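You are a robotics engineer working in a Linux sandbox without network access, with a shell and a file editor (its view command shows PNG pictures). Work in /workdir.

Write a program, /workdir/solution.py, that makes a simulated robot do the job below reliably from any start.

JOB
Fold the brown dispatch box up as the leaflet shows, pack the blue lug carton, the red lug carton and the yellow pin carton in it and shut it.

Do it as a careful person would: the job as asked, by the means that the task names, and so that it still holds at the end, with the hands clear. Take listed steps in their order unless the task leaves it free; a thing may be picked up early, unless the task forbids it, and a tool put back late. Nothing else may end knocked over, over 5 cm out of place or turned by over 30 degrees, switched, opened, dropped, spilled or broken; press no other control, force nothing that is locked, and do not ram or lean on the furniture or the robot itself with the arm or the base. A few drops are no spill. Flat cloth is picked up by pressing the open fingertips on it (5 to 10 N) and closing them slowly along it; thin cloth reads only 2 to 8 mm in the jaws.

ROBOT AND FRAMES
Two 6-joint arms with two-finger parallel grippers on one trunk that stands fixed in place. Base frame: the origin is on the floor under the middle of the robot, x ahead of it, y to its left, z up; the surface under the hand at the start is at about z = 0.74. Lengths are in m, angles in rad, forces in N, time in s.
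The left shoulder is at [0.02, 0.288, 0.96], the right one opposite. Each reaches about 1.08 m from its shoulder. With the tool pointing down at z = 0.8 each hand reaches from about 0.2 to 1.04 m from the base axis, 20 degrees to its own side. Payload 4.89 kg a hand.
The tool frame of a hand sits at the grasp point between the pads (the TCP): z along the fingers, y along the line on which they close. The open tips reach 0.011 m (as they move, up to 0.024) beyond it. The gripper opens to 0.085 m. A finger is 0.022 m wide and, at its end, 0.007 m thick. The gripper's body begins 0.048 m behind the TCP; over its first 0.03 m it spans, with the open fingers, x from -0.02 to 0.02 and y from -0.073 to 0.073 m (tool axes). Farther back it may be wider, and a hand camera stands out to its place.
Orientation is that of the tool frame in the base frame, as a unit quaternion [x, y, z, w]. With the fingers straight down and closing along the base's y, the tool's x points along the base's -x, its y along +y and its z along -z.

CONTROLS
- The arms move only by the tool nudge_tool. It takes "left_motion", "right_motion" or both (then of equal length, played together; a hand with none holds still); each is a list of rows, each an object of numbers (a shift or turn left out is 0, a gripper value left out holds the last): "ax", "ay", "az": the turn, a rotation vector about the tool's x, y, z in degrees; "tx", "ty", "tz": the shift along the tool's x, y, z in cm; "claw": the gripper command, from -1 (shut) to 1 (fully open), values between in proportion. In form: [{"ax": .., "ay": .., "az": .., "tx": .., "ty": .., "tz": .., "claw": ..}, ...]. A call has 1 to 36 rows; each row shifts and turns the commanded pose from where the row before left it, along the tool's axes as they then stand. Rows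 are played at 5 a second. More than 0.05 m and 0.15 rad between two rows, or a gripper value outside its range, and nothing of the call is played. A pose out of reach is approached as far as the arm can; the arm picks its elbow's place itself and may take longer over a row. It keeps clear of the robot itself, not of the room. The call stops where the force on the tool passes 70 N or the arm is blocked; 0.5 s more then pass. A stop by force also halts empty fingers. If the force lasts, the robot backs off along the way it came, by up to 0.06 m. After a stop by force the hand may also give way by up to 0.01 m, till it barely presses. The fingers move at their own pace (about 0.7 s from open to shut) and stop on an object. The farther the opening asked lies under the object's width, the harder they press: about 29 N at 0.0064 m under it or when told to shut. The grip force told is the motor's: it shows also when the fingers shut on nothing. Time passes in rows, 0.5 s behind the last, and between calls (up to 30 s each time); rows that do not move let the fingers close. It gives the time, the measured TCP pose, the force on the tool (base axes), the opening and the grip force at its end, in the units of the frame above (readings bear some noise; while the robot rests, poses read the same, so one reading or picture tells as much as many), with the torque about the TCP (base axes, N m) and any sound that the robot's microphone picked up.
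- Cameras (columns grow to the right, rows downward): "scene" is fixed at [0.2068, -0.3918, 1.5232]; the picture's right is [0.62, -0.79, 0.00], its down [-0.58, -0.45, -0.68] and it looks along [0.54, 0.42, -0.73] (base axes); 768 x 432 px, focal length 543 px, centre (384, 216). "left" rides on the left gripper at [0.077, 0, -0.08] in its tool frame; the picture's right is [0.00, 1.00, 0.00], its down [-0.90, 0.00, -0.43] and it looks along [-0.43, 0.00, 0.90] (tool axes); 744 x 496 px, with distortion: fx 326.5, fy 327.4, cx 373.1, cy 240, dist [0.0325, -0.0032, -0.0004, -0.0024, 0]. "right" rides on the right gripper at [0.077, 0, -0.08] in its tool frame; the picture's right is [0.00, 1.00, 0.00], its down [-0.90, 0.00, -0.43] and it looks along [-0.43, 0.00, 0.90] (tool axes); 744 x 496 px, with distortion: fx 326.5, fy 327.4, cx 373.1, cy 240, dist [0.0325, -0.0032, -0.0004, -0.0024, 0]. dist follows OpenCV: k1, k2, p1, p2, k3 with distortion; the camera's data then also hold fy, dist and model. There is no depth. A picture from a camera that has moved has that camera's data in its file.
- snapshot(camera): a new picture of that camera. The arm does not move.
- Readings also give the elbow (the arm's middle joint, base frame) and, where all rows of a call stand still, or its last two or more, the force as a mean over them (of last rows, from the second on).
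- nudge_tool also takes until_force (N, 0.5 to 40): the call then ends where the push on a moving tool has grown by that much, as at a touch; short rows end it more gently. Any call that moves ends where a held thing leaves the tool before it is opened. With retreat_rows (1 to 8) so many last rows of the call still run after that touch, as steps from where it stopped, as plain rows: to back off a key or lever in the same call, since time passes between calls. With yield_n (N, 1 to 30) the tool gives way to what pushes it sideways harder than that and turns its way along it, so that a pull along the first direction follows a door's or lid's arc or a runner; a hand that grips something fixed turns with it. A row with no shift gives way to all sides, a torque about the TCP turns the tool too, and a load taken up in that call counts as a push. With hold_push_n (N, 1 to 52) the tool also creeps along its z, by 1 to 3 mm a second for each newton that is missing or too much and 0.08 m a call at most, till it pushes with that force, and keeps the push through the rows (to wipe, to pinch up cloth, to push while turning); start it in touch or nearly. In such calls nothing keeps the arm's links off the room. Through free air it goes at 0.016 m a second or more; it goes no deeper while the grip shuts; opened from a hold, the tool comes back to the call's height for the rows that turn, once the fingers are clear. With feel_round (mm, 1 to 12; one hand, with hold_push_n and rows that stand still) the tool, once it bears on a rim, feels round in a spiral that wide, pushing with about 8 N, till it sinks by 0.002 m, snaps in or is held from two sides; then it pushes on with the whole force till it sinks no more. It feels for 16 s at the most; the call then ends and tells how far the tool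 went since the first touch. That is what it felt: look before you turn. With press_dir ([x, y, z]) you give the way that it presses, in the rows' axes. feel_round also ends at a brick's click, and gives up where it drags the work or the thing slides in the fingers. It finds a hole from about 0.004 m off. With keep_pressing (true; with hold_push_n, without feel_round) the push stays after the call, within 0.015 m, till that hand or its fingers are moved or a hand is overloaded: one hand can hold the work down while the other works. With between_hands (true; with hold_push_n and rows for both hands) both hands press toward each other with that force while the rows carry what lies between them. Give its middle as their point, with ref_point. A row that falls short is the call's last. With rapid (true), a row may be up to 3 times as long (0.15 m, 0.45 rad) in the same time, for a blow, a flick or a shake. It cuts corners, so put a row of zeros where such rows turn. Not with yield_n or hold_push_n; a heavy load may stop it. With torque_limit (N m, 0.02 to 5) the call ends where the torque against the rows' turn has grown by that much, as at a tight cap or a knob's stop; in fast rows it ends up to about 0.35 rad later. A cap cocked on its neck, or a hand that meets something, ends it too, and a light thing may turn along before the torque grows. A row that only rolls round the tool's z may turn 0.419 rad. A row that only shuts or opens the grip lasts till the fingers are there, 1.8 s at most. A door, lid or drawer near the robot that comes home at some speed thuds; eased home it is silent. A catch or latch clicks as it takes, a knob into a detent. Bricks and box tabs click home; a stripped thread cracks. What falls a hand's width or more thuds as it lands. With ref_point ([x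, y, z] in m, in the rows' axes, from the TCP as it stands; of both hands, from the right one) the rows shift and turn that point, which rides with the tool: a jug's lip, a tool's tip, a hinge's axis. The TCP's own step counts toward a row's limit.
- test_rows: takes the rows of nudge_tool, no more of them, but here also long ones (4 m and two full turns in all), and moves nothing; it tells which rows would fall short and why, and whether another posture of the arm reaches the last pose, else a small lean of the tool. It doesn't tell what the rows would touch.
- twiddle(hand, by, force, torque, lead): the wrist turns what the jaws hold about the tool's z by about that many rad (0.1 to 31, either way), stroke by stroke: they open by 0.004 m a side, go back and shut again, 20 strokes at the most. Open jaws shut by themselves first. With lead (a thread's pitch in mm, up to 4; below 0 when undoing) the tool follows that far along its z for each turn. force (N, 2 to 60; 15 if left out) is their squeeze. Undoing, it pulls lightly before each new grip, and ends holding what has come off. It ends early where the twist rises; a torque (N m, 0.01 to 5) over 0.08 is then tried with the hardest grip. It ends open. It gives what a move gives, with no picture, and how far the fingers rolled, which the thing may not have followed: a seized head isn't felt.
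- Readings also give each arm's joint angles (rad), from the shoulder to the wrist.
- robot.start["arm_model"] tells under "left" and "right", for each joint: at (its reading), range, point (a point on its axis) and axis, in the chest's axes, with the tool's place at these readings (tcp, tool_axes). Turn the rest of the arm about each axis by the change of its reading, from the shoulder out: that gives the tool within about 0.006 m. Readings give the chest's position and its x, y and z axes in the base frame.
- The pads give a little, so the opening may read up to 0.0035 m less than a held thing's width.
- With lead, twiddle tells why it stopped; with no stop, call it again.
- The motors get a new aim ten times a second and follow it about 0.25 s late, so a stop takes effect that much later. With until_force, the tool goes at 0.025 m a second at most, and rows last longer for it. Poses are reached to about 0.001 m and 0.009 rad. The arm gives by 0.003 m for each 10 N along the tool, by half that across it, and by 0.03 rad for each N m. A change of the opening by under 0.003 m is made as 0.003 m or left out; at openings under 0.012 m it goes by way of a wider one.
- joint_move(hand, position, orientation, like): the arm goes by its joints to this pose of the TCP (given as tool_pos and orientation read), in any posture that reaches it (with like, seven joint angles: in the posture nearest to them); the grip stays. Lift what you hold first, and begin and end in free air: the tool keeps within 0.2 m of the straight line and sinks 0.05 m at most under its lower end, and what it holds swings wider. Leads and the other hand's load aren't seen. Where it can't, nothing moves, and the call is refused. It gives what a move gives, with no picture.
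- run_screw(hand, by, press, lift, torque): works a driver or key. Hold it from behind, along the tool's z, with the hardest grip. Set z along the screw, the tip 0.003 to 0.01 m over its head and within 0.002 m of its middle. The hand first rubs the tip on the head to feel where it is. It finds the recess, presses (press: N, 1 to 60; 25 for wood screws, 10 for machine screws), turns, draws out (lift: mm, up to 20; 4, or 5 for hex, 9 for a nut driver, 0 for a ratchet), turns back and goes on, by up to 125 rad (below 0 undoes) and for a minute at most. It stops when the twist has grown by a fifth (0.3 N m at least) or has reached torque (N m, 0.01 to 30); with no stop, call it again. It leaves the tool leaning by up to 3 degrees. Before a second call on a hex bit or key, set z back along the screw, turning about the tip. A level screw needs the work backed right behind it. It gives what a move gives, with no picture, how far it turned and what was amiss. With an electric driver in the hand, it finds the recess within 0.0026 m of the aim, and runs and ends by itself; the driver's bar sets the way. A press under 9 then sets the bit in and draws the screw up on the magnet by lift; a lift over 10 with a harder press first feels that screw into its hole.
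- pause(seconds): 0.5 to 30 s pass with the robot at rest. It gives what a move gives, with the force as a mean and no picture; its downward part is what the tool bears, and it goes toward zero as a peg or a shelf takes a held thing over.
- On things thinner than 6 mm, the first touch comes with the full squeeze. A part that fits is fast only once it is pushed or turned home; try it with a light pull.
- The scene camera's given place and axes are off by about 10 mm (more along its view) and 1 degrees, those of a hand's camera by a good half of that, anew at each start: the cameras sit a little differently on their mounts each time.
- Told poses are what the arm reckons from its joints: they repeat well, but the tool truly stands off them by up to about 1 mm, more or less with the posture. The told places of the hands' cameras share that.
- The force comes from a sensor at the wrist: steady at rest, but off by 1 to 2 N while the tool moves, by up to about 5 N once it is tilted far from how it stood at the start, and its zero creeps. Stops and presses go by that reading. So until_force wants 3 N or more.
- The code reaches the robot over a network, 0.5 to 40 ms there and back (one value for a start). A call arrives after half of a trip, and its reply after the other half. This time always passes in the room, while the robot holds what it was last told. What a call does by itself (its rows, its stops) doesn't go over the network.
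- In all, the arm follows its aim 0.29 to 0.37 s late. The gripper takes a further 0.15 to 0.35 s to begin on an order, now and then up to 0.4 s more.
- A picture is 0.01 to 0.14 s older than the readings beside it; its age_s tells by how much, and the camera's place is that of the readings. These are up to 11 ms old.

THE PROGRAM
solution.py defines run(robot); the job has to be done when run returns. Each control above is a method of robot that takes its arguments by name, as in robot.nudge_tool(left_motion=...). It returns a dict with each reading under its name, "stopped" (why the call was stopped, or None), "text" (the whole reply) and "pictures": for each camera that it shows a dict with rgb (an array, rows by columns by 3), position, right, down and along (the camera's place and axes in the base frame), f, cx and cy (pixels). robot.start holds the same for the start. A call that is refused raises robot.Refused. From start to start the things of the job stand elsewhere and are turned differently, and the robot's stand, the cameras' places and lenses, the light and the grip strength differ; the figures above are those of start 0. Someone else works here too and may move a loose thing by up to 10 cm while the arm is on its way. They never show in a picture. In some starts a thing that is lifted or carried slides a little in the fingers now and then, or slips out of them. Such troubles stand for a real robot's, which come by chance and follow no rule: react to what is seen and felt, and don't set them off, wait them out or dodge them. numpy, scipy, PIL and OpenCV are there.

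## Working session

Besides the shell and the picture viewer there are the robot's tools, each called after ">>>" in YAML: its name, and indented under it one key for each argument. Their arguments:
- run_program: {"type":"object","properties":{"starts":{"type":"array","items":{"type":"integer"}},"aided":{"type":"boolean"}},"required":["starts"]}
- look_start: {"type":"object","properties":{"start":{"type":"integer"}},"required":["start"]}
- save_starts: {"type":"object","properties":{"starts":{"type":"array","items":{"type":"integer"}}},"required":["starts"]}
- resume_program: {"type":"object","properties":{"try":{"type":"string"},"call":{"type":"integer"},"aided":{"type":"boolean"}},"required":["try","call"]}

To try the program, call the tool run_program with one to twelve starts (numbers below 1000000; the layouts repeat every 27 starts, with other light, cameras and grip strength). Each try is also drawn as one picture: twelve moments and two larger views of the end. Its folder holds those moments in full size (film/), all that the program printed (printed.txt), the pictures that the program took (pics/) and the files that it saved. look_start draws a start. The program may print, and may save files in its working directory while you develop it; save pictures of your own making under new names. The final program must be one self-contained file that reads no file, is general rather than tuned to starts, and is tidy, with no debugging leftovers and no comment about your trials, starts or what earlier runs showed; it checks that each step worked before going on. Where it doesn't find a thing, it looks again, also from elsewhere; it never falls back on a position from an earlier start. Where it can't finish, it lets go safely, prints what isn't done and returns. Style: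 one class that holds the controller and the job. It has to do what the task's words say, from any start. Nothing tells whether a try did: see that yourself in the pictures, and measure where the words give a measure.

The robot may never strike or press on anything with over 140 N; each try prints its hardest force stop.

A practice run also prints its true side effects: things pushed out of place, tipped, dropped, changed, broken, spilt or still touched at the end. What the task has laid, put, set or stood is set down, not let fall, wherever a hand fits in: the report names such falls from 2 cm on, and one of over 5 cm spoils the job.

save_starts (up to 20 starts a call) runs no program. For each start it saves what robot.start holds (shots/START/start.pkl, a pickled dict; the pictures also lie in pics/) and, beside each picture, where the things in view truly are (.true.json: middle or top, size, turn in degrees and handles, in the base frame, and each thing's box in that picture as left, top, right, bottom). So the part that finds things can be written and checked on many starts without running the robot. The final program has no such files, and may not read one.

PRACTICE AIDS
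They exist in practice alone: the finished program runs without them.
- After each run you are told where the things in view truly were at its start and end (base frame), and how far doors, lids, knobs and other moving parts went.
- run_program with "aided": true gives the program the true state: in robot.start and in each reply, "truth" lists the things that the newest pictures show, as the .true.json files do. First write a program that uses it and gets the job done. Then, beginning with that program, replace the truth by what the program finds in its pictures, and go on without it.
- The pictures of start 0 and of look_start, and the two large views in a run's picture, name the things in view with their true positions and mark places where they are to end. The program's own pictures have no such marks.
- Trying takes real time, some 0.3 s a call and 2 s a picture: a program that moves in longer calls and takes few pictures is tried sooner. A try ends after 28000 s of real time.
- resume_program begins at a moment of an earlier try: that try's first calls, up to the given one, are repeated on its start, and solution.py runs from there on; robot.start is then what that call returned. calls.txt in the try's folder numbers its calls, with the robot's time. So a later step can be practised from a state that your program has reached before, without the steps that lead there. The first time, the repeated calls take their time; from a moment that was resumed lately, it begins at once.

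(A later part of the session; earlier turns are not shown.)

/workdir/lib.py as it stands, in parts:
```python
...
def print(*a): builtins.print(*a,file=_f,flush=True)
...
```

```bash
cd /workdir && cat src/e_fold.py; cat src/z_dev.py; cat build.py; cat sm.py
```

```text
    # ---------------------------------------------------------------- folding

    def crease(self, hand, name, crease, length, spin, peak, dwell):
        """Folds a panel that lies on the table beyond its goal, since it springs back by two fifths."""
        crease, outward = np.array(crease, float), np.array(PANELS[name].outward)

        def pose(distance, z):
            return (*crease + distance * outward, z, 0, 0, spin)

        def on_edge(angle, squeeze, lower=0):
            return pose(FINGER + (length - squeeze) * cos(angle), (length - squeeze) * sin(angle) - lower)

        def on_face(angle, gap=0):
            if angle <= 90:
                return pose(FINGER - 1 + length * cos(angle) + 1.5 * sin(angle) + gap,
                            np.clip(length * sin(angle) - 12, -0.5, length - 18) + gap / 2)
            return pose(FINGER + (length - 9) * cos(angle) + 1.5 * sin(angle) + gap,
                        1.5 + (length - 9) * sin(angle) - 1.5 * cos(angle) + gap / 2)

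        if not self.descend(hand, pose(length + 17, 10), 0):
            return
        for _ in range(3 if self.angles[name] < 14 else 0):
            # Pressed against the cut edge, the finger lifts it by friction, far enough to get under it.
            self.trace(hand, on_edge(0, -5, 1.5), step=4)
            zero = self.force(hand)
            self.trace(hand, on_edge(0, 9, 1.5), step=3, rest=1)
            crease += outward * np.clip((self.fingertips(hand)[:2] - crease) @ outward - FINGER - length, -6, 6)
            self.trace(hand, on_edge(0, 9, 1.5), on_edge(10, 9), step=1)
            self.trace(hand, *(on_edge(angle, 9) for angle in (20, 30, 45)), step=3, rest=1)
            lifted = np.hypot(*(self.force(hand) - zero)[:2]) > 6
            self.trace(hand, on_edge(45, -10, 1), on_edge(20, -10, 5))
            if lifted:
                break
        self.trace(hand, on_edge(0, -5))
        self.trace(hand, *map(on_face, [*range(10, peak, 10), peak]), step=8, rest=2)
        self.wait(dwell)
        self.trace(hand, *(on_face(angle, 4) for angle in range(130, 40, -20) if angle < peak),
                   pose(length + 5, 30), step=12)

    def fold_panel(self, hand, name, holder, least, *crease):
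        """Creases a panel while the other hand holds the box down, till it stands at `least` degrees."""
        ears = [ear for ear, panel in PANELS.items() if panel.parent == name]
        for _ in range(4):
            if self.secure(OTHER[hand], holder, 34):
                self.crease(hand, name, *crease)
                self.angles[name] = least
            self.survey(name, *ears)
            if self.angles[name] >= least + 1:
                return
        raise Unfinished(f"the {name} does not stay up")

    def fold_sides(self):
        self.survey()
        for hand, g in HANDS.items():
            self.fold_panel(hand, hand + " side", (0, -40 * g, 6, 0, -15 * g, 90 * g), 80,
                            (0, 96.5 * g), 45, -90 * g, 162, 12)

    def pinch(self, hand, pose, jaws, height=100):
        """Takes one thickness of card between the fingers."""
        if self.descend(hand, pose, jaws, height):
            if 1.5 < self.jaws(hand, 0) < 5:
                return True
            self.let_go(hand, jaws, height)
        return False

    def let_go(self, hand, jaws, height=100):
        self.jaws(hand, jaws)
        self.rise(hand, height)

    def move_to_edge(self):
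        """Slides the blank by a side to where a finger gets under its front."""
        goal, grip = self.work_place(), (0, -96.5, 23.5, 0, 0, 0)
        for _ in range(4):
            if self.pinch("right", grip, 34):
                self.angles["right side"], self.box = 90, goal
                self.trace("right", grip, step=10)
                self.let_go("right", 34)
            self.survey()
            if np.all(np.abs(self.box - goal) < [6, 15, 3]):
                return
        raise Unfinished("the blank cannot be brought to the table's edge")

    def fold_ear(self, hand, name):
        """Pinches an ear, folds it far in and sets it square on the way back."""
        g, end = HANDS[hand], PANELS[name].outward[0]

        def pose(angle, aside=0):
            return (end * (71 + 39 * cos(angle)), g * (96.2 - 39 * sin(angle) + aside), 21.5,
                    0, -g, -g * (90 - end * (90 - angle)))

        start = max(self.angles[name], -5)
        if not self.descend(hand, pose(start, 10 if start < 0 else 0), 76):
            return False
        self.trace(hand, pose(start), jaws=0, step=2, rest=5)
        folded = 1.5 < self.opening(hand) < 5
        if folded:
            folded = self.trace(hand, *map(pose, np.linspace(start, 153, 21)), rest=1)
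            self.angles[name] = 0.58 * (90 + end * (-g * (self.aim[hand][5] - self.box[2]) - 90))
        if folded:
            self.wait(16)
            folded = self.trace(hand, *map(pose, np.linspace(153, 89, 10))) and self.opening(hand) > 1.5
        self.let_go(hand, 25, 90)
        return folded

    def fold_ears(self):
        for hand, g in HANDS.items():
            ears = [hand + " front ear", hand + " back ear"]
            for _ in range(4):
                if self.secure(OTHER[hand], (0, -50 * g, 8.5, 0, -30 * g, 90 * g), 17):
                    while ears and self.fold_ear(hand, ears[0]):
                        self.angles.update({ears.pop(0): 90, hand + " side": 91})
                self.survey()
                if not ears:
                    break
            else:
                raise Unfinished(f"the {ears[0]} cannot be folded in")

    def roll_wall(self, v):
        """Lifts the overhanging front with a finger and rolls it over the ears."""
        def pose(u, z, lean=0):
            return u, v, z, -lean, 0, 90

        self.travel("right", self.at(pose(-192, 80)), self.at(pose(-190, -22, 33)), jaws=0)
        lift = [pose(-74 - 80 * cos(angle) - 7 * sin(angle), 80 * sin(angle) - 5 * cos(angle), lean)
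                for angle, lean in ((30, 33), (45, 28), (60, 20), (75, 10), (88, 0))]
        over = [pose(u, z) for u, z in ((-72, 81), (-62, 79), (-52, 74), (-44, 66), (-39, 56), (-36, 46), (-37, 38))]
        if not self.trace("right", pose(-169, -22, 33), pose(-166, -5, 33), pose(-160, 15, 33), *lift, step=10):
            raise Unfinished("the right hand cannot get under the blank's front")
        self.trace("right", *over, pose(-40, 30), step=4)
        self.wait(8)
        self.trace("right", pose(-38, 36), pose(-40, 56), pose(-52, 74), pose(-72, 84), pose(-130, 84), step=10)

    def crimp_wall(self, v):
        """Closes the jaws round the rolled wall till it lies double. Tells whether it does."""
        def pose(u, z, width, lean):
            """The near fingertip is at (u, z); the fingers draw back a little as they open."""
            short = TIP + 33.2 - np.sqrt(57 ** 2 - (width / 2 - 6.5) ** 2)
            du, dz = turn(lean) @ (width / 2, -short)
            return u + du, v, z + dz, -lean, 0, 90

        self.travel("right", self.at(pose(-150, 60, 85, 45)), jaws=85)
        self.trace("right", pose(-125, 24, 85, 45))
        self.trace("right", pose(-96, 22, 85, 45), pose(-85, 26, 85, 50), pose(-75, 28, 85, 55), step=5)
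        for z, width, lean in ((28, 72, 55), (28, 60, 53), (27, 52, 45), (25, 47, 32), (22, 43, 20),
                               (18, 36, 10), (15, 28, 4), (14, 20, 0), (14, 14, 0), (14, 8, 0)):
            for _ in range(3):      # the card sliding along the pads may be taken for a slip, which ends the move
                if self.trace("right", pose(-75, z, width, lean), jaws=width, step=3, rest=2):
                    break
        for _ in range(3):
            self.jaws("right", 26)
            self.trace("right", pose(-75.5, 7, 24, 0), step=4)
            self.trace("right", pose(-75.5, 7, 13, 0), step=3, jaws=0, rest=4)
            if 7 < self.opening("right") < 12:
                break
        double = 7 < self.opening("right") < 12
        self.let_go("right", 30)
        return double

    def press_tabs(self, v):
        """Presses on the wall's top, which puts its tabs in their slots. Tells whether they hold it down."""
        if not self.descend("right", (-70.6, v, 56, 0, 0, 90), 0):
            return False
        self.trace("right", (-70.6, v, 39, 0, 0, 90), step=2, rest=2)
        seated = abs(self.fingertips("right")[2] - 48) < 2.5
        self.rise("right", 100)
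        return seated

    def fold_front_wall(self):
        for _ in range(4):
            locked = False
            if self.secure("left", (15, 28, 7, 20, 5, -155), 26):
                if self.angles["front wall"] < 30:
                    self.roll_wall(-22)
                locked = self.crimp_wall(-22) and self.press_tabs(-22)
                self.angles.update({"front wall": 90, "wall top": 90, "inner wall": 90} if locked else
                                   {"front wall": 50, "wall top": 58, "inner wall": 10})
            self.survey("front wall", "wall top")
            if locked and self.angles["front wall"] > 80:
                return
        raise Unfinished("the front wall does not lock")

    @staticmethod
    def rocked(pose, u, angle):
        """A pose of the box frame, turned about the line across the table at u; positive lifts the front."""
        du, z = turn(-angle) @ (pose[0] - u, pose[2])
        return u + du, pose[1], z, pose[3] + angle, *pose[4:]

    def raise_back_wall(self):
        """Tips the box forward to get a finger under the lid, and folds lid and back wall up together."""
        def under_lid(angle, v=-112):
            return 74 + 126 * cos(angle) + 9 * sin(angle), v, 1.5 + 126 * sin(angle) - 26 * cos(angle), 0, -45, 90

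        for _ in range(4):
            if self.pinch("left", SIDE_GRIP, 34):
                self.angles["left side"] = 90
                self.travel("right", self.at((200, -190, 110, 0, -45, 90)))
                if self.trace("left", *(self.rocked(SIDE_GRIP, -75, -angle) for angle in (5, 10, 14)), step=10):
                    self.trace("right", (195, -150, 50, 0, -45, 90), (195, -140, 30, 0, -45, 90),
                               (195, -112, 30, 0, -45, 90), under_lid(24))
                    self.trace("left", *(self.rocked(SIDE_GRIP, -75, -angle) for angle in (10, 5, 0)),
                               raised(SIDE_GRIP, -3), step=5)
                    self.trace("right", *map(under_lid, range(30, 97, 6)), step=10)
                    self.wait(3)
                    self.trace("right", *map(under_lid, (85, 70, 55, 40, 30)), under_lid(30, -162), step=20)
                    self.angles["back wall"] = 40
                self.let_go("left", 34)
                self.travel("right", self.at((150, -210, 150, 0, -18, 90)))
            self.survey("back wall")
            if self.angles["back wall"] > 28:
                return
        raise Unfinished("the back wall does not come up")

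    def rock(self, on_lid, x):
        """Rocks the box back till its lid lies on the table, or forward onto its base, and slides it to x."""
        for _ in range(4):
            tilts = np.linspace(0, self.angles["back wall"] + 2 * on_lid, 6)
            poses = [self.rocked(SIDE_GRIP, 74, tilt) for tilt in tilts]
            if self.pinch("left", poses[-1 if self.on_lid else 0], 34, 170):
                # It is slid while it lies on its lid, since its base may overhang the table's edge.
                held = self.on_lid or self.trace("left", *poses, step=12)
                if held:
                    self.box, self.on_lid = np.array([x, self.box[1], 0]), True
                    held = self.trace("left", poses[-1], step=12)
                if held and not on_lid:
                    self.trace("left", *poses[::-1], step=12)
                    self.on_lid = False
                self.let_go("left", 34, 170)
            self.survey("back wall")
            if self.on_lid == on_lid and abs(self.box[0] - x) < 15:
                return
        raise Unfinished("the box cannot be rocked " + ("onto its lid" if on_lid else "back onto its base"))

    def fold_wings_and_flap(self):
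        self.rock(True, max(self.edge - 30, min(self.box[0], 540)))
        for hand, g in HANDS.items():
            self.fold_panel(hand, hand + " wing", (190, -40 * g, 6, 0, -18 * g, 90 * g), 82,
                            (200, 91 * g), 38, -90 * g, 155, 12)
        self.fold_panel("right", "flap", (180, 35, 7, 0, 22, -90), 35, (255.5, -35), 38, 0, 92, 0.5)
        self.rock(False, max(self.edge + 105, 600))

    # ---------------------------------------------------------------- shutting

    def swing_lid(self, v):
        """Pulls the lid forward from behind its ridge, then walks the finger over it and down the flap."""
        def ray(angle, length):
            return length * np.array([cos(angle), sin(angle)])

        def pose(point, lean=0):
            return point[0], v, point[1], -lean, -0.8 * lean, 0

        wall, lid = self.angles["back wall"], self.angles["back wall"] + self.angles["lid"]
        ridge = ray(wall, 45) + ray(lid, 138)
        first, radius = np.degrees(np.arctan2(ridge[1], ridge[0])), np.hypot(*ridge)

        def behind_ridge(angle, gap=0):
            lean = max(0, 75 - angle) * 0.4
            return pose((74 + FINGER + gap + 0.3 * lean, -14.5) + ray(angle, radius) + ray(angle - 90, 1.5), lean)

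        def on_lid(ajar, along):
            return pose((75.5 + FINGER, 46.5) + ray(180 - ajar, along) + ray(90 - ajar, 1.5))

        def on_flap(ajar, bend, along, hinge):
            return pose((hinge - FINGER, 46.5) + ray(180 - ajar, 136.5) + ray(180 - ajar + bend, along)
                        + ray(90 - ajar + bend, 1.5))

        hook, height = behind_ridge(first, 18), ridge[1] + 60
        self.travel("right", self.at((hook[0] - 60, -160, max(height, 185), *hook[3:])),
                    self.at((hook[0], -120, height, *hook[3:])))
        if not self.descend("right", hook, 0, height):
            return None
        self.trace("right", *map(behind_ridge, np.linspace(first, 100, 10)), step=12)
        self.trace("right", *(on_lid(*spot) for spot in ((65, 118), (55, 115), (45, 115), (35, 120), (25, 128), (25, 138))),
                   np.subtract(on_lid(25, 138), (2 * FINGER, 0, 0, 0, 0, 0)), step=8)
        self.trace("right", on_flap(26, 50, 10, 74), on_flap(27, 50, 25, 74), on_flap(27, 65, 25, 76),
                   on_flap(27, 80, 25, 78), *(on_flap(ajar, 102, 25, 79) for ajar in (25, 21, 17, 13)), step=4)
        return on_flap(13, 102, 25, 79)

    def press_lid(self, last, v):
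        """Presses the lid down gently, its flap inside the front wall. Tells whether it went all the way."""
        self.trace("right", np.add(last, (-14, 0, 2, 0, 0, 0)), np.add(last, (-14, 0, 40, 0, 0, 0)),
                   (-45, v, 92, 0, 0, 0), step=10)
        return self.trace("right", (-45, v, 48, 0, 0, 0), step=3, guard=12)

    def shut_lid(self):
        for _ in range(4):
            self.survey("back wall", "lid")
            if self.secure("left", (-78, 86, 54, 0, 45, 0), 13):
                last = self.swing_lid(-25)
                shut = last is not None and self.press_lid(last, -25)
                self.angles.update({"back wall": 88, "lid": 91, "flap": 88})
                self.survey("back wall", "lid")
                if shut and self.angles["back wall"] + self.angles["lid"] > 172:
                    return
                self.angles["flap"] = 50
        raise Unfinished("the lid does not stay shut")

    # ---------------------------------------------------------------- the job

    def steps(self):
        return [("finding the blank", self.find_blank),
                ("making room", self.clear_work_space),
                ("folding up the sides", self.fold_sides),
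                ("bringing the blank to the table's edge", self.move_to_edge),
                ("folding in the ears", self.fold_ears),
                ("rolling and locking the front wall", self.fold_front_wall),
                ("raising the back wall", self.raise_back_wall),
                ("folding the wings and the flap", self.fold_wings_and_flap),
                ("packing the cartons", self.pack),
                ("shutting the lid", self.shut_lid)]

    def withdraw(self):
        """Sets down what a hand may still hold, and takes both hands clear."""
        for hand in HANDS:
            if self.gripping(hand):
                self.set_down(hand, None)
            if self.aim[hand][2] < 175:
                self.let_go(hand, self.opening(hand) + 10, 185)

    def run(self):
        steps = self.steps()
        for number, (_, step) in enumerate(steps):
            try:
                step()
            except (Unfinished, self.robot.Refused) as trouble:
                print(f"Stopped: {trouble}. Not done: {'; '.join(name for name, _ in steps[number:])}.")
                break
        else:
            print("The box is folded, packed and shut.")
        self.withdraw()


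def run(robot):
    BoxPacker(robot).run()


# ======================= development only =======================
import builtins, pickle, base64, time, sys
np.set_printoptions(precision=1, suppress=True, linewidth=220)
_log = open('log.txt', 'w')
def L(*a): builtins.print(*a, file=_log, flush=True)
SHORT = {'': 'box', 'right front ear': 'RFE', 'left front ear': 'LFE', 'right back ear': 'RBE', 'left back ear': 'LBE', 'right side': 'RS', 'left side': 'LS', 'front wall': 'FW', 'wall top': 'WT', 'inner wall': 'IW', 'back wall': 'BW', 'lid': 'LID', 'lid flap': 'FLAP', 'flap': 'FLAP', 'right lid wing': 'RW', 'left lid wing': 'LW', 'right wing': 'RW', 'left wing': 'LW', 'inside': 'in'}
class Proxy:
    def __init__(s, robot, n):
        s._r, s.n, s.start, s.Refused, s.T, s.t, s.age = robot, n, robot.start, robot.Refused, {}, robot.start.get('t'), {}
        s.upd(robot.start)
    def upd(s, r):
        s.t = r.get('t', s.t)
        for t in r.get('truth') or []:
            n = t['name']; n = SHORT.get(n[19:], n) if n.startswith('brown disp') else n.split()[0] if n.endswith('carton') else n
            s.T[n] = t; s.age[n] = s.n
    def __getattr__(s, k):
        def f(**kw):
            r = getattr(s._r, k)(**kw); s.n += 1; s.upd(r)
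            extra = [l for l in r['text'].split('\n') if l and not l.startswith(('t:', 'left_', 'right_', 'chest', 'stops so far', 'left joints allow', 'right joints allow'))]
            if extra and k != 'snapshot': L('    >>', s.n, [e[:120] if 'changed by as much' not in e else 'touch' for e in extra])
            return r
        return f
class Dev(BoxPacker):
    def ang(s):
        p = s.robot
        return ' '.join(f"{n}={t['now']:.0f}" for n, t in sorted(p.T.items()) if 'now' in t and abs(t['now']) > 0.6 and p.age[n] >= p.n - 1)
    def err(s):
        t = s.robot.T.get('box')
        if not t or s.robot.age['box'] < s.robot.n - 12: return ''
        if s.on_lid and s.robot.age.get('LID', -99) < s.robot.n - 2: return ''
        if s.on_lid:
            return 'errlid %s' % (placed((119, 0), s.box) - np.array(s.robot.T['LID']['pivot'][:2]) * 1000)
        return 'err %s' % (s.box - [t['centre'][0] * 1000, t['centre'][1] * 1000, t['yaw'] + 90])
    def move(s, hand, *poses, **kw):
        ok = BoxPacker.move(s, hand, *poses, **kw)
        f = sys._getframe(1)
        while f.f_code.co_name in ('trace', 'travel', 'jaws', 'rise', 'descend', 'let_go', 'look_from'): f = f.f_back
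        L('  m', s.robot.n, hand[0], f.f_code.co_name, 'ok' if ok else 'STOP', 'p', s.fingertips(hand), 'e', (s.measured(hand) - s.aim[hand]), 'F', s.force(hand), 'oF', s.force(OTHER[hand])[2], 'w %.1f %.0f' % (s.opening(hand), s.reading[hand + '_grip_force']), s.ang())
        return ok
    def fit_box(s, views, place, panels):
        r = BoxPacker.fit_box(s, views, place, panels); s.sup = r[0]; s.sups = getattr(s, 'sups', []) + [round(float(r[0]), 2)]; return r
    def locate_box(s, views, *panels):
        s.sups = []; ok = BoxPacker.locate_box(s, views, *panels)
        L(' box', s.robot.n, len(views), ok, s.sups, s.box, 'LIDDOWN' * s.on_lid, s.err(), {SHORT[p]: round(float(s.angles[p])) for p in panels}, '|', s.ang()); return ok
    def calibrate(s, views):
        r = BoxPacker.calibrate(s, views); L(' cal', s.robot.n, '%.2f' % r, s.box, s.err(), s.mount, s.table); return r
    def locate_edge(s, views):
        r = BoxPacker.locate_edge(s, views); L(' edge', r, s.edge); return r
    def fit_carton(s, *a):
        r = BoxPacker.fit_carton(s, *a); s.fits = getattr(s, 'fits', []) + [(round(float(r[0]), 2), 'L' if a[2] is LABEL else 'T' if a[2] is TOP else 'O')]; return r
    def locate_carton(s, views, colour):
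        s.fits = []; ok = BoxPacker.locate_carton(s, views, colour); t = s.robot.T.get(colour); e = ''
        if ok and t:
            e = s.cartons[colour][[0, 1, 2, 5]] - [t['centre'][0] * 1000, t['centre'][1] * 1000, t['centre'][2] * 1000 - 740, t['yaw'] + 90]; e[3] = (e[3] + 90) % 180 - 90
        c = s.cartons.get(colour) if ok else None
        if ok or s.fits or len(views) == 1 and sys._getframe(1).f_code.co_name != 'packed': L(' carton', s.robot.n, colour, ok, c, 'uv', '' if c is None else (c[:2] - s.box[:2]) @ turn(s.box[2]), 'err', e, t and (t['centre'][2], t['tilt']), sorted(s.fits)[-1:])
        return ok
    def locate_tumbled(s, views, colour, near):
        ok = BoxPacker.locate_tumbled(s, views, colour, near); t = s.robot.T.get(colour)
        L(' carton tumbled', s.robot.n, colour, ok, s.cartons.get(colour), t and (t['centre'], t['tilt'], t['yaw'])); return ok
    def hold_on(s, hand, colour):
        s.fits = []; r = BoxPacker.hold_on(s, hand, colour); t = s.robot.T.get(colour); p = s.measured(hand)
        L(' inhand', s.robot.n, colour, r, max(s.fits)[0], 'grip %.1f %.0f' % (s.opening(hand), s.reading[hand + '_grip_force']), t and ('true', (np.array(t['centre'][:2]) * 1000 - p[:2]) @ turn(p[5]) - [12, 0], round(float(p[2] - (t['centre'][2] * 1000 - 740)), 1), t['tilt'])); return r
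    def steps(s):
        def wrap(k, name, f):
            def g():
                st = {a: b for a, b in s.__dict__.items() if a not in ('robot', 'reading')}
                pickle.dump((k, s.robot.n, st), open('state%d.pkl' % k, 'wb'))
                L('STEP', k, name, 'call', s.robot.n, 't', s.robot.t)
                try: f()
                except Unfinished as e: L('UNFINISHED', e); raise
            return name, g
        return [wrap(k, *x) for k, x in enumerate(BoxPacker.steps(s))][FIRST:LAST + 1]
def run(robot):
    global FIRST
    n = 0; FIRST = 0
    if STATE: FIRST, n, st = pickle.loads(base64.b64decode(STATE))
    d = Dev(Proxy(robot, n))
    if STATE:
        d.__dict__.update(st); d.cartons = {k: c if len(c) == 6 else lying(c, 0, c[2]) for k, c in d.cartons.items()}
    if 'experiment' in globals(): return experiment(d)
    if LAST < 9: globals()['print'] = lambda *a: builtins.print('(development run, first steps only)', *[x for x in a if 'shut.' not in x])
    d.run()
    if d.robot.T:
        for h in HANDS: d.look(h)
    L('END', d.robot.n, 't', d.robot.t, d.ang())
"""build.py final | build.py LAST [state.pkl] [experiment.py]"""
import sys,base64
src=''.join(open('/workdir/src/'+f).read() for f in ('a_head.py','b_motion.py','c_vision.py','d_find.py','e_fold.py'))
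if sys.argv[1]!='final':
    st=[a for a in sys.argv[2:] if a.endswith('.pkl')]; ex=[a for a in sys.argv[2:] if a.endswith('.py')]
    src+=open('/workdir/src/z_dev.py').read()+'LAST=%s\nSTATE=%r\n'%(sys.argv[1],base64.b64encode(open(st[0],'rb').read()) if st else None)
    if ex: src+=open(ex[0]).read()
    if st:
        import pickle; print('resume at step,call',pickle.load(open(st[0],'rb'))[:2])
compile(src,'s','exec'); open('/workdir/solution.py','w').write(src); print(len(src.split('\n')),'lines')
"""sm.py RUN: compact per-start summary of dev logs"""
import sys,glob,re
for d in sorted(glob.glob(f'/workdir/runs/{sys.argv[1]}*'),key=lambda s:int(s.split('start')[1])):
    lines=open(d+'/log.txt').read().split('\n'); print('==',d.split('/')[-1],[ (l.split()[1],l.split('call ')[1].split()[0]) for l in lines if l.startswith('STEP')].__repr__().replace("'",'').replace(', ',':').replace('):(',' '))
    step='';sup=[]
    for l in lines:
        if l.startswith('STEP'): step=l.split()[1]
        l=re.sub(' +',' ',l)
        if l.startswith(' box'):
            m=re.search(r'(True|False) \[([^\]]*)\]',l); s=[float(x) for x in m.group(2).split(',')]
            e=re.search(r'err(?:lid)? \[([^\]]*)\]',l); e=max(abs(float(x)) for x in e.group(1).split()) if e else 0
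            if len(s)>1 or s[0]<0.85 or e>3.5: print('  ',step,l[:170])
        elif l.startswith(' >>') and 'touch' not in l and not (('click' in l or 'held thing' in l) and step=='5'): print('  ',step,l[:150])
        elif l.startswith(' >>') and 'touch' in l and step not in '018': print('  ',step,l[:150])
        elif l.startswith(('UNF','END',' carton tumbled')): print('  ',l[:170])
        elif l.startswith(' carton') and 'False' in l and step=='8' and '(0.755' in l: print('  ',step,l[:120])
        elif l.startswith(' inhand'):
            m=re.search(r"array\(\[([^\]]*)\]\), ([-0-9.]+), (\d+)",l)
            if not m or 'None' in l or max(abs(float(x)) for x in m.group(1).split(','))>3 or abs(float(m.group(2)))>3 or 5<int(m.group(3))<175: print('  ',step,l[:150])
    p=open(d+'/printed.txt').read().strip().split('\n')[-1]; print('  ',p[:200])
```

View /workdir/start0/pics/000_scene.png

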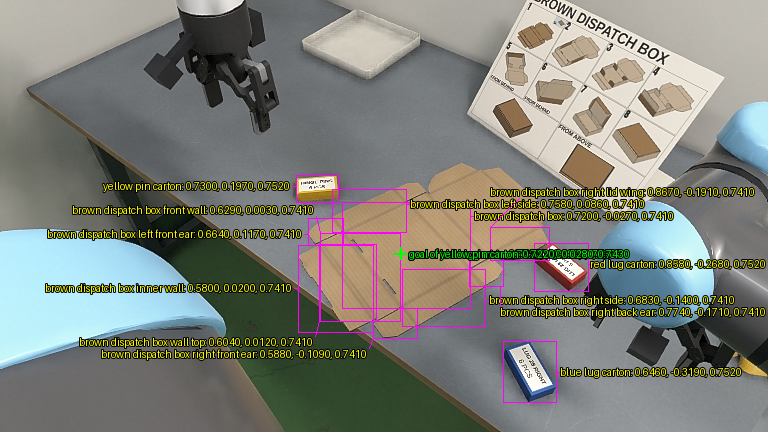

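```bash
cd /workdir && ls runs/042_start20/ runs/042_start20/film runs/042_start20/pics | head -60; ls pics | head -30; ls v | head -50
```

```text
runs/042_start20/:
calls.txt
film
film.png
log.txt
pics
printed.txt
solution.py
state0.pkl
state1.pkl
state2.pkl
state3.pkl
state4.pkl
state5.pkl
state6.pkl
state7.pkl
state8.pkl
state9.pkl

runs/042_start20/film:
00_0s.png
01_40s.png
02_64s.png
03_106s.png
04_149s.png
05_217s.png
06_277s.png
07_401s.png
08_578s.png
09_765s.png
10_849s.png
11_975s.png

runs/042_start20/pics:
000_left.json
000_left.png
000_right.json
000_right.png
000_scene.json
000_scene.png
002_left.json
002_left.png
005_right.json
005_right.png
013_left.json
013_left.png
017_left.json
017_left.png
020_left.json
020_left.png
023_left.json
023_left.png
025_left.json
025_left.png
033_right.json
033_right.png
037_right.json
037_right.png
041_right.json
041_right.png
a.png
b.png
```

```bash
cd /workdir && python3 -c "
from PIL import Image
im=Image.open('runs/042_start20/pics/000_scene.png'); print(im.size)
im=Image.open('start0/pics/000_scene.png').crop((460,0,740,200)).resize((1260,900),Image.LANCZOS); im.save('v/a.png')
"
```

```text
(768, 432)
```

View /workdir/v/a.png

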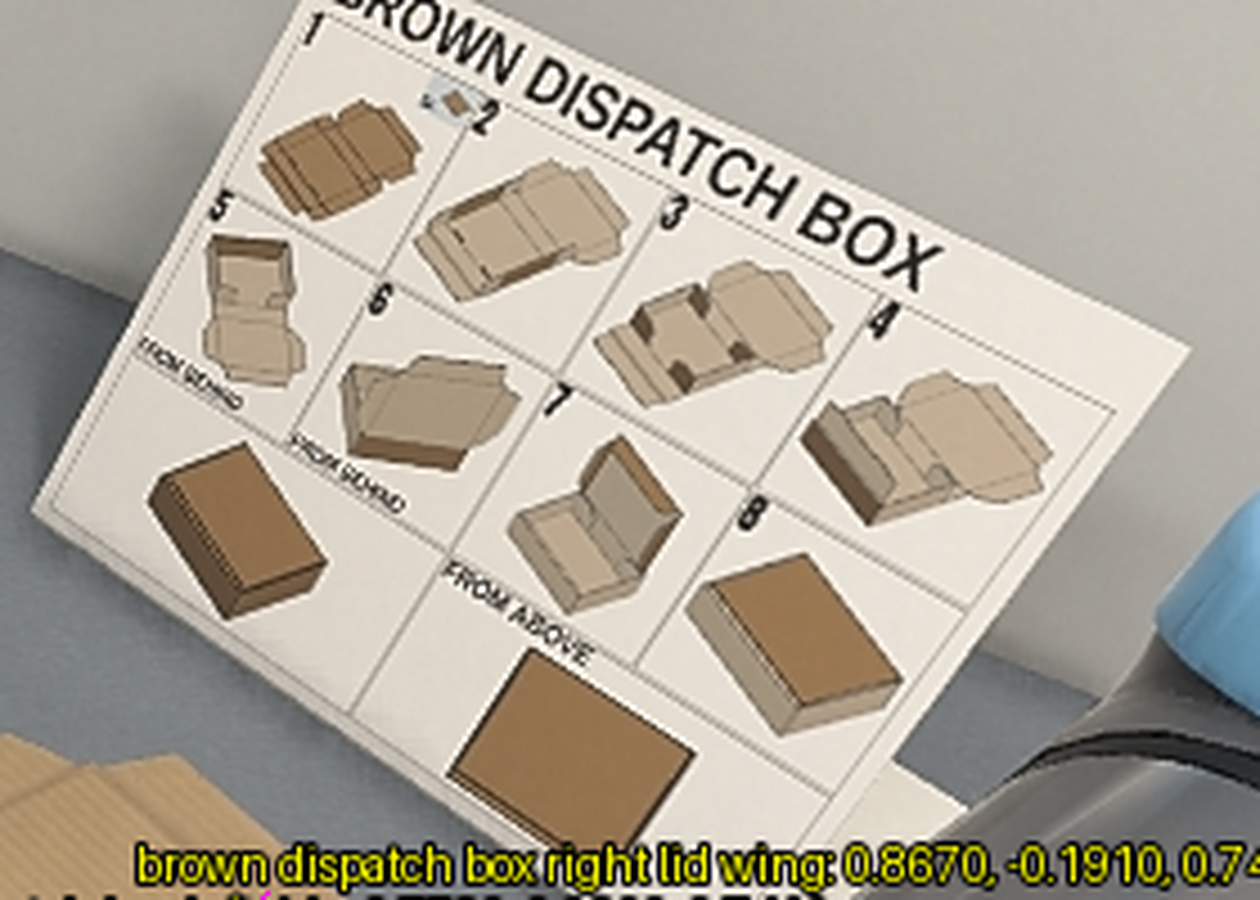

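```bash
cd /workdir && python3 build.py 9
```

```text
1231 lines
```

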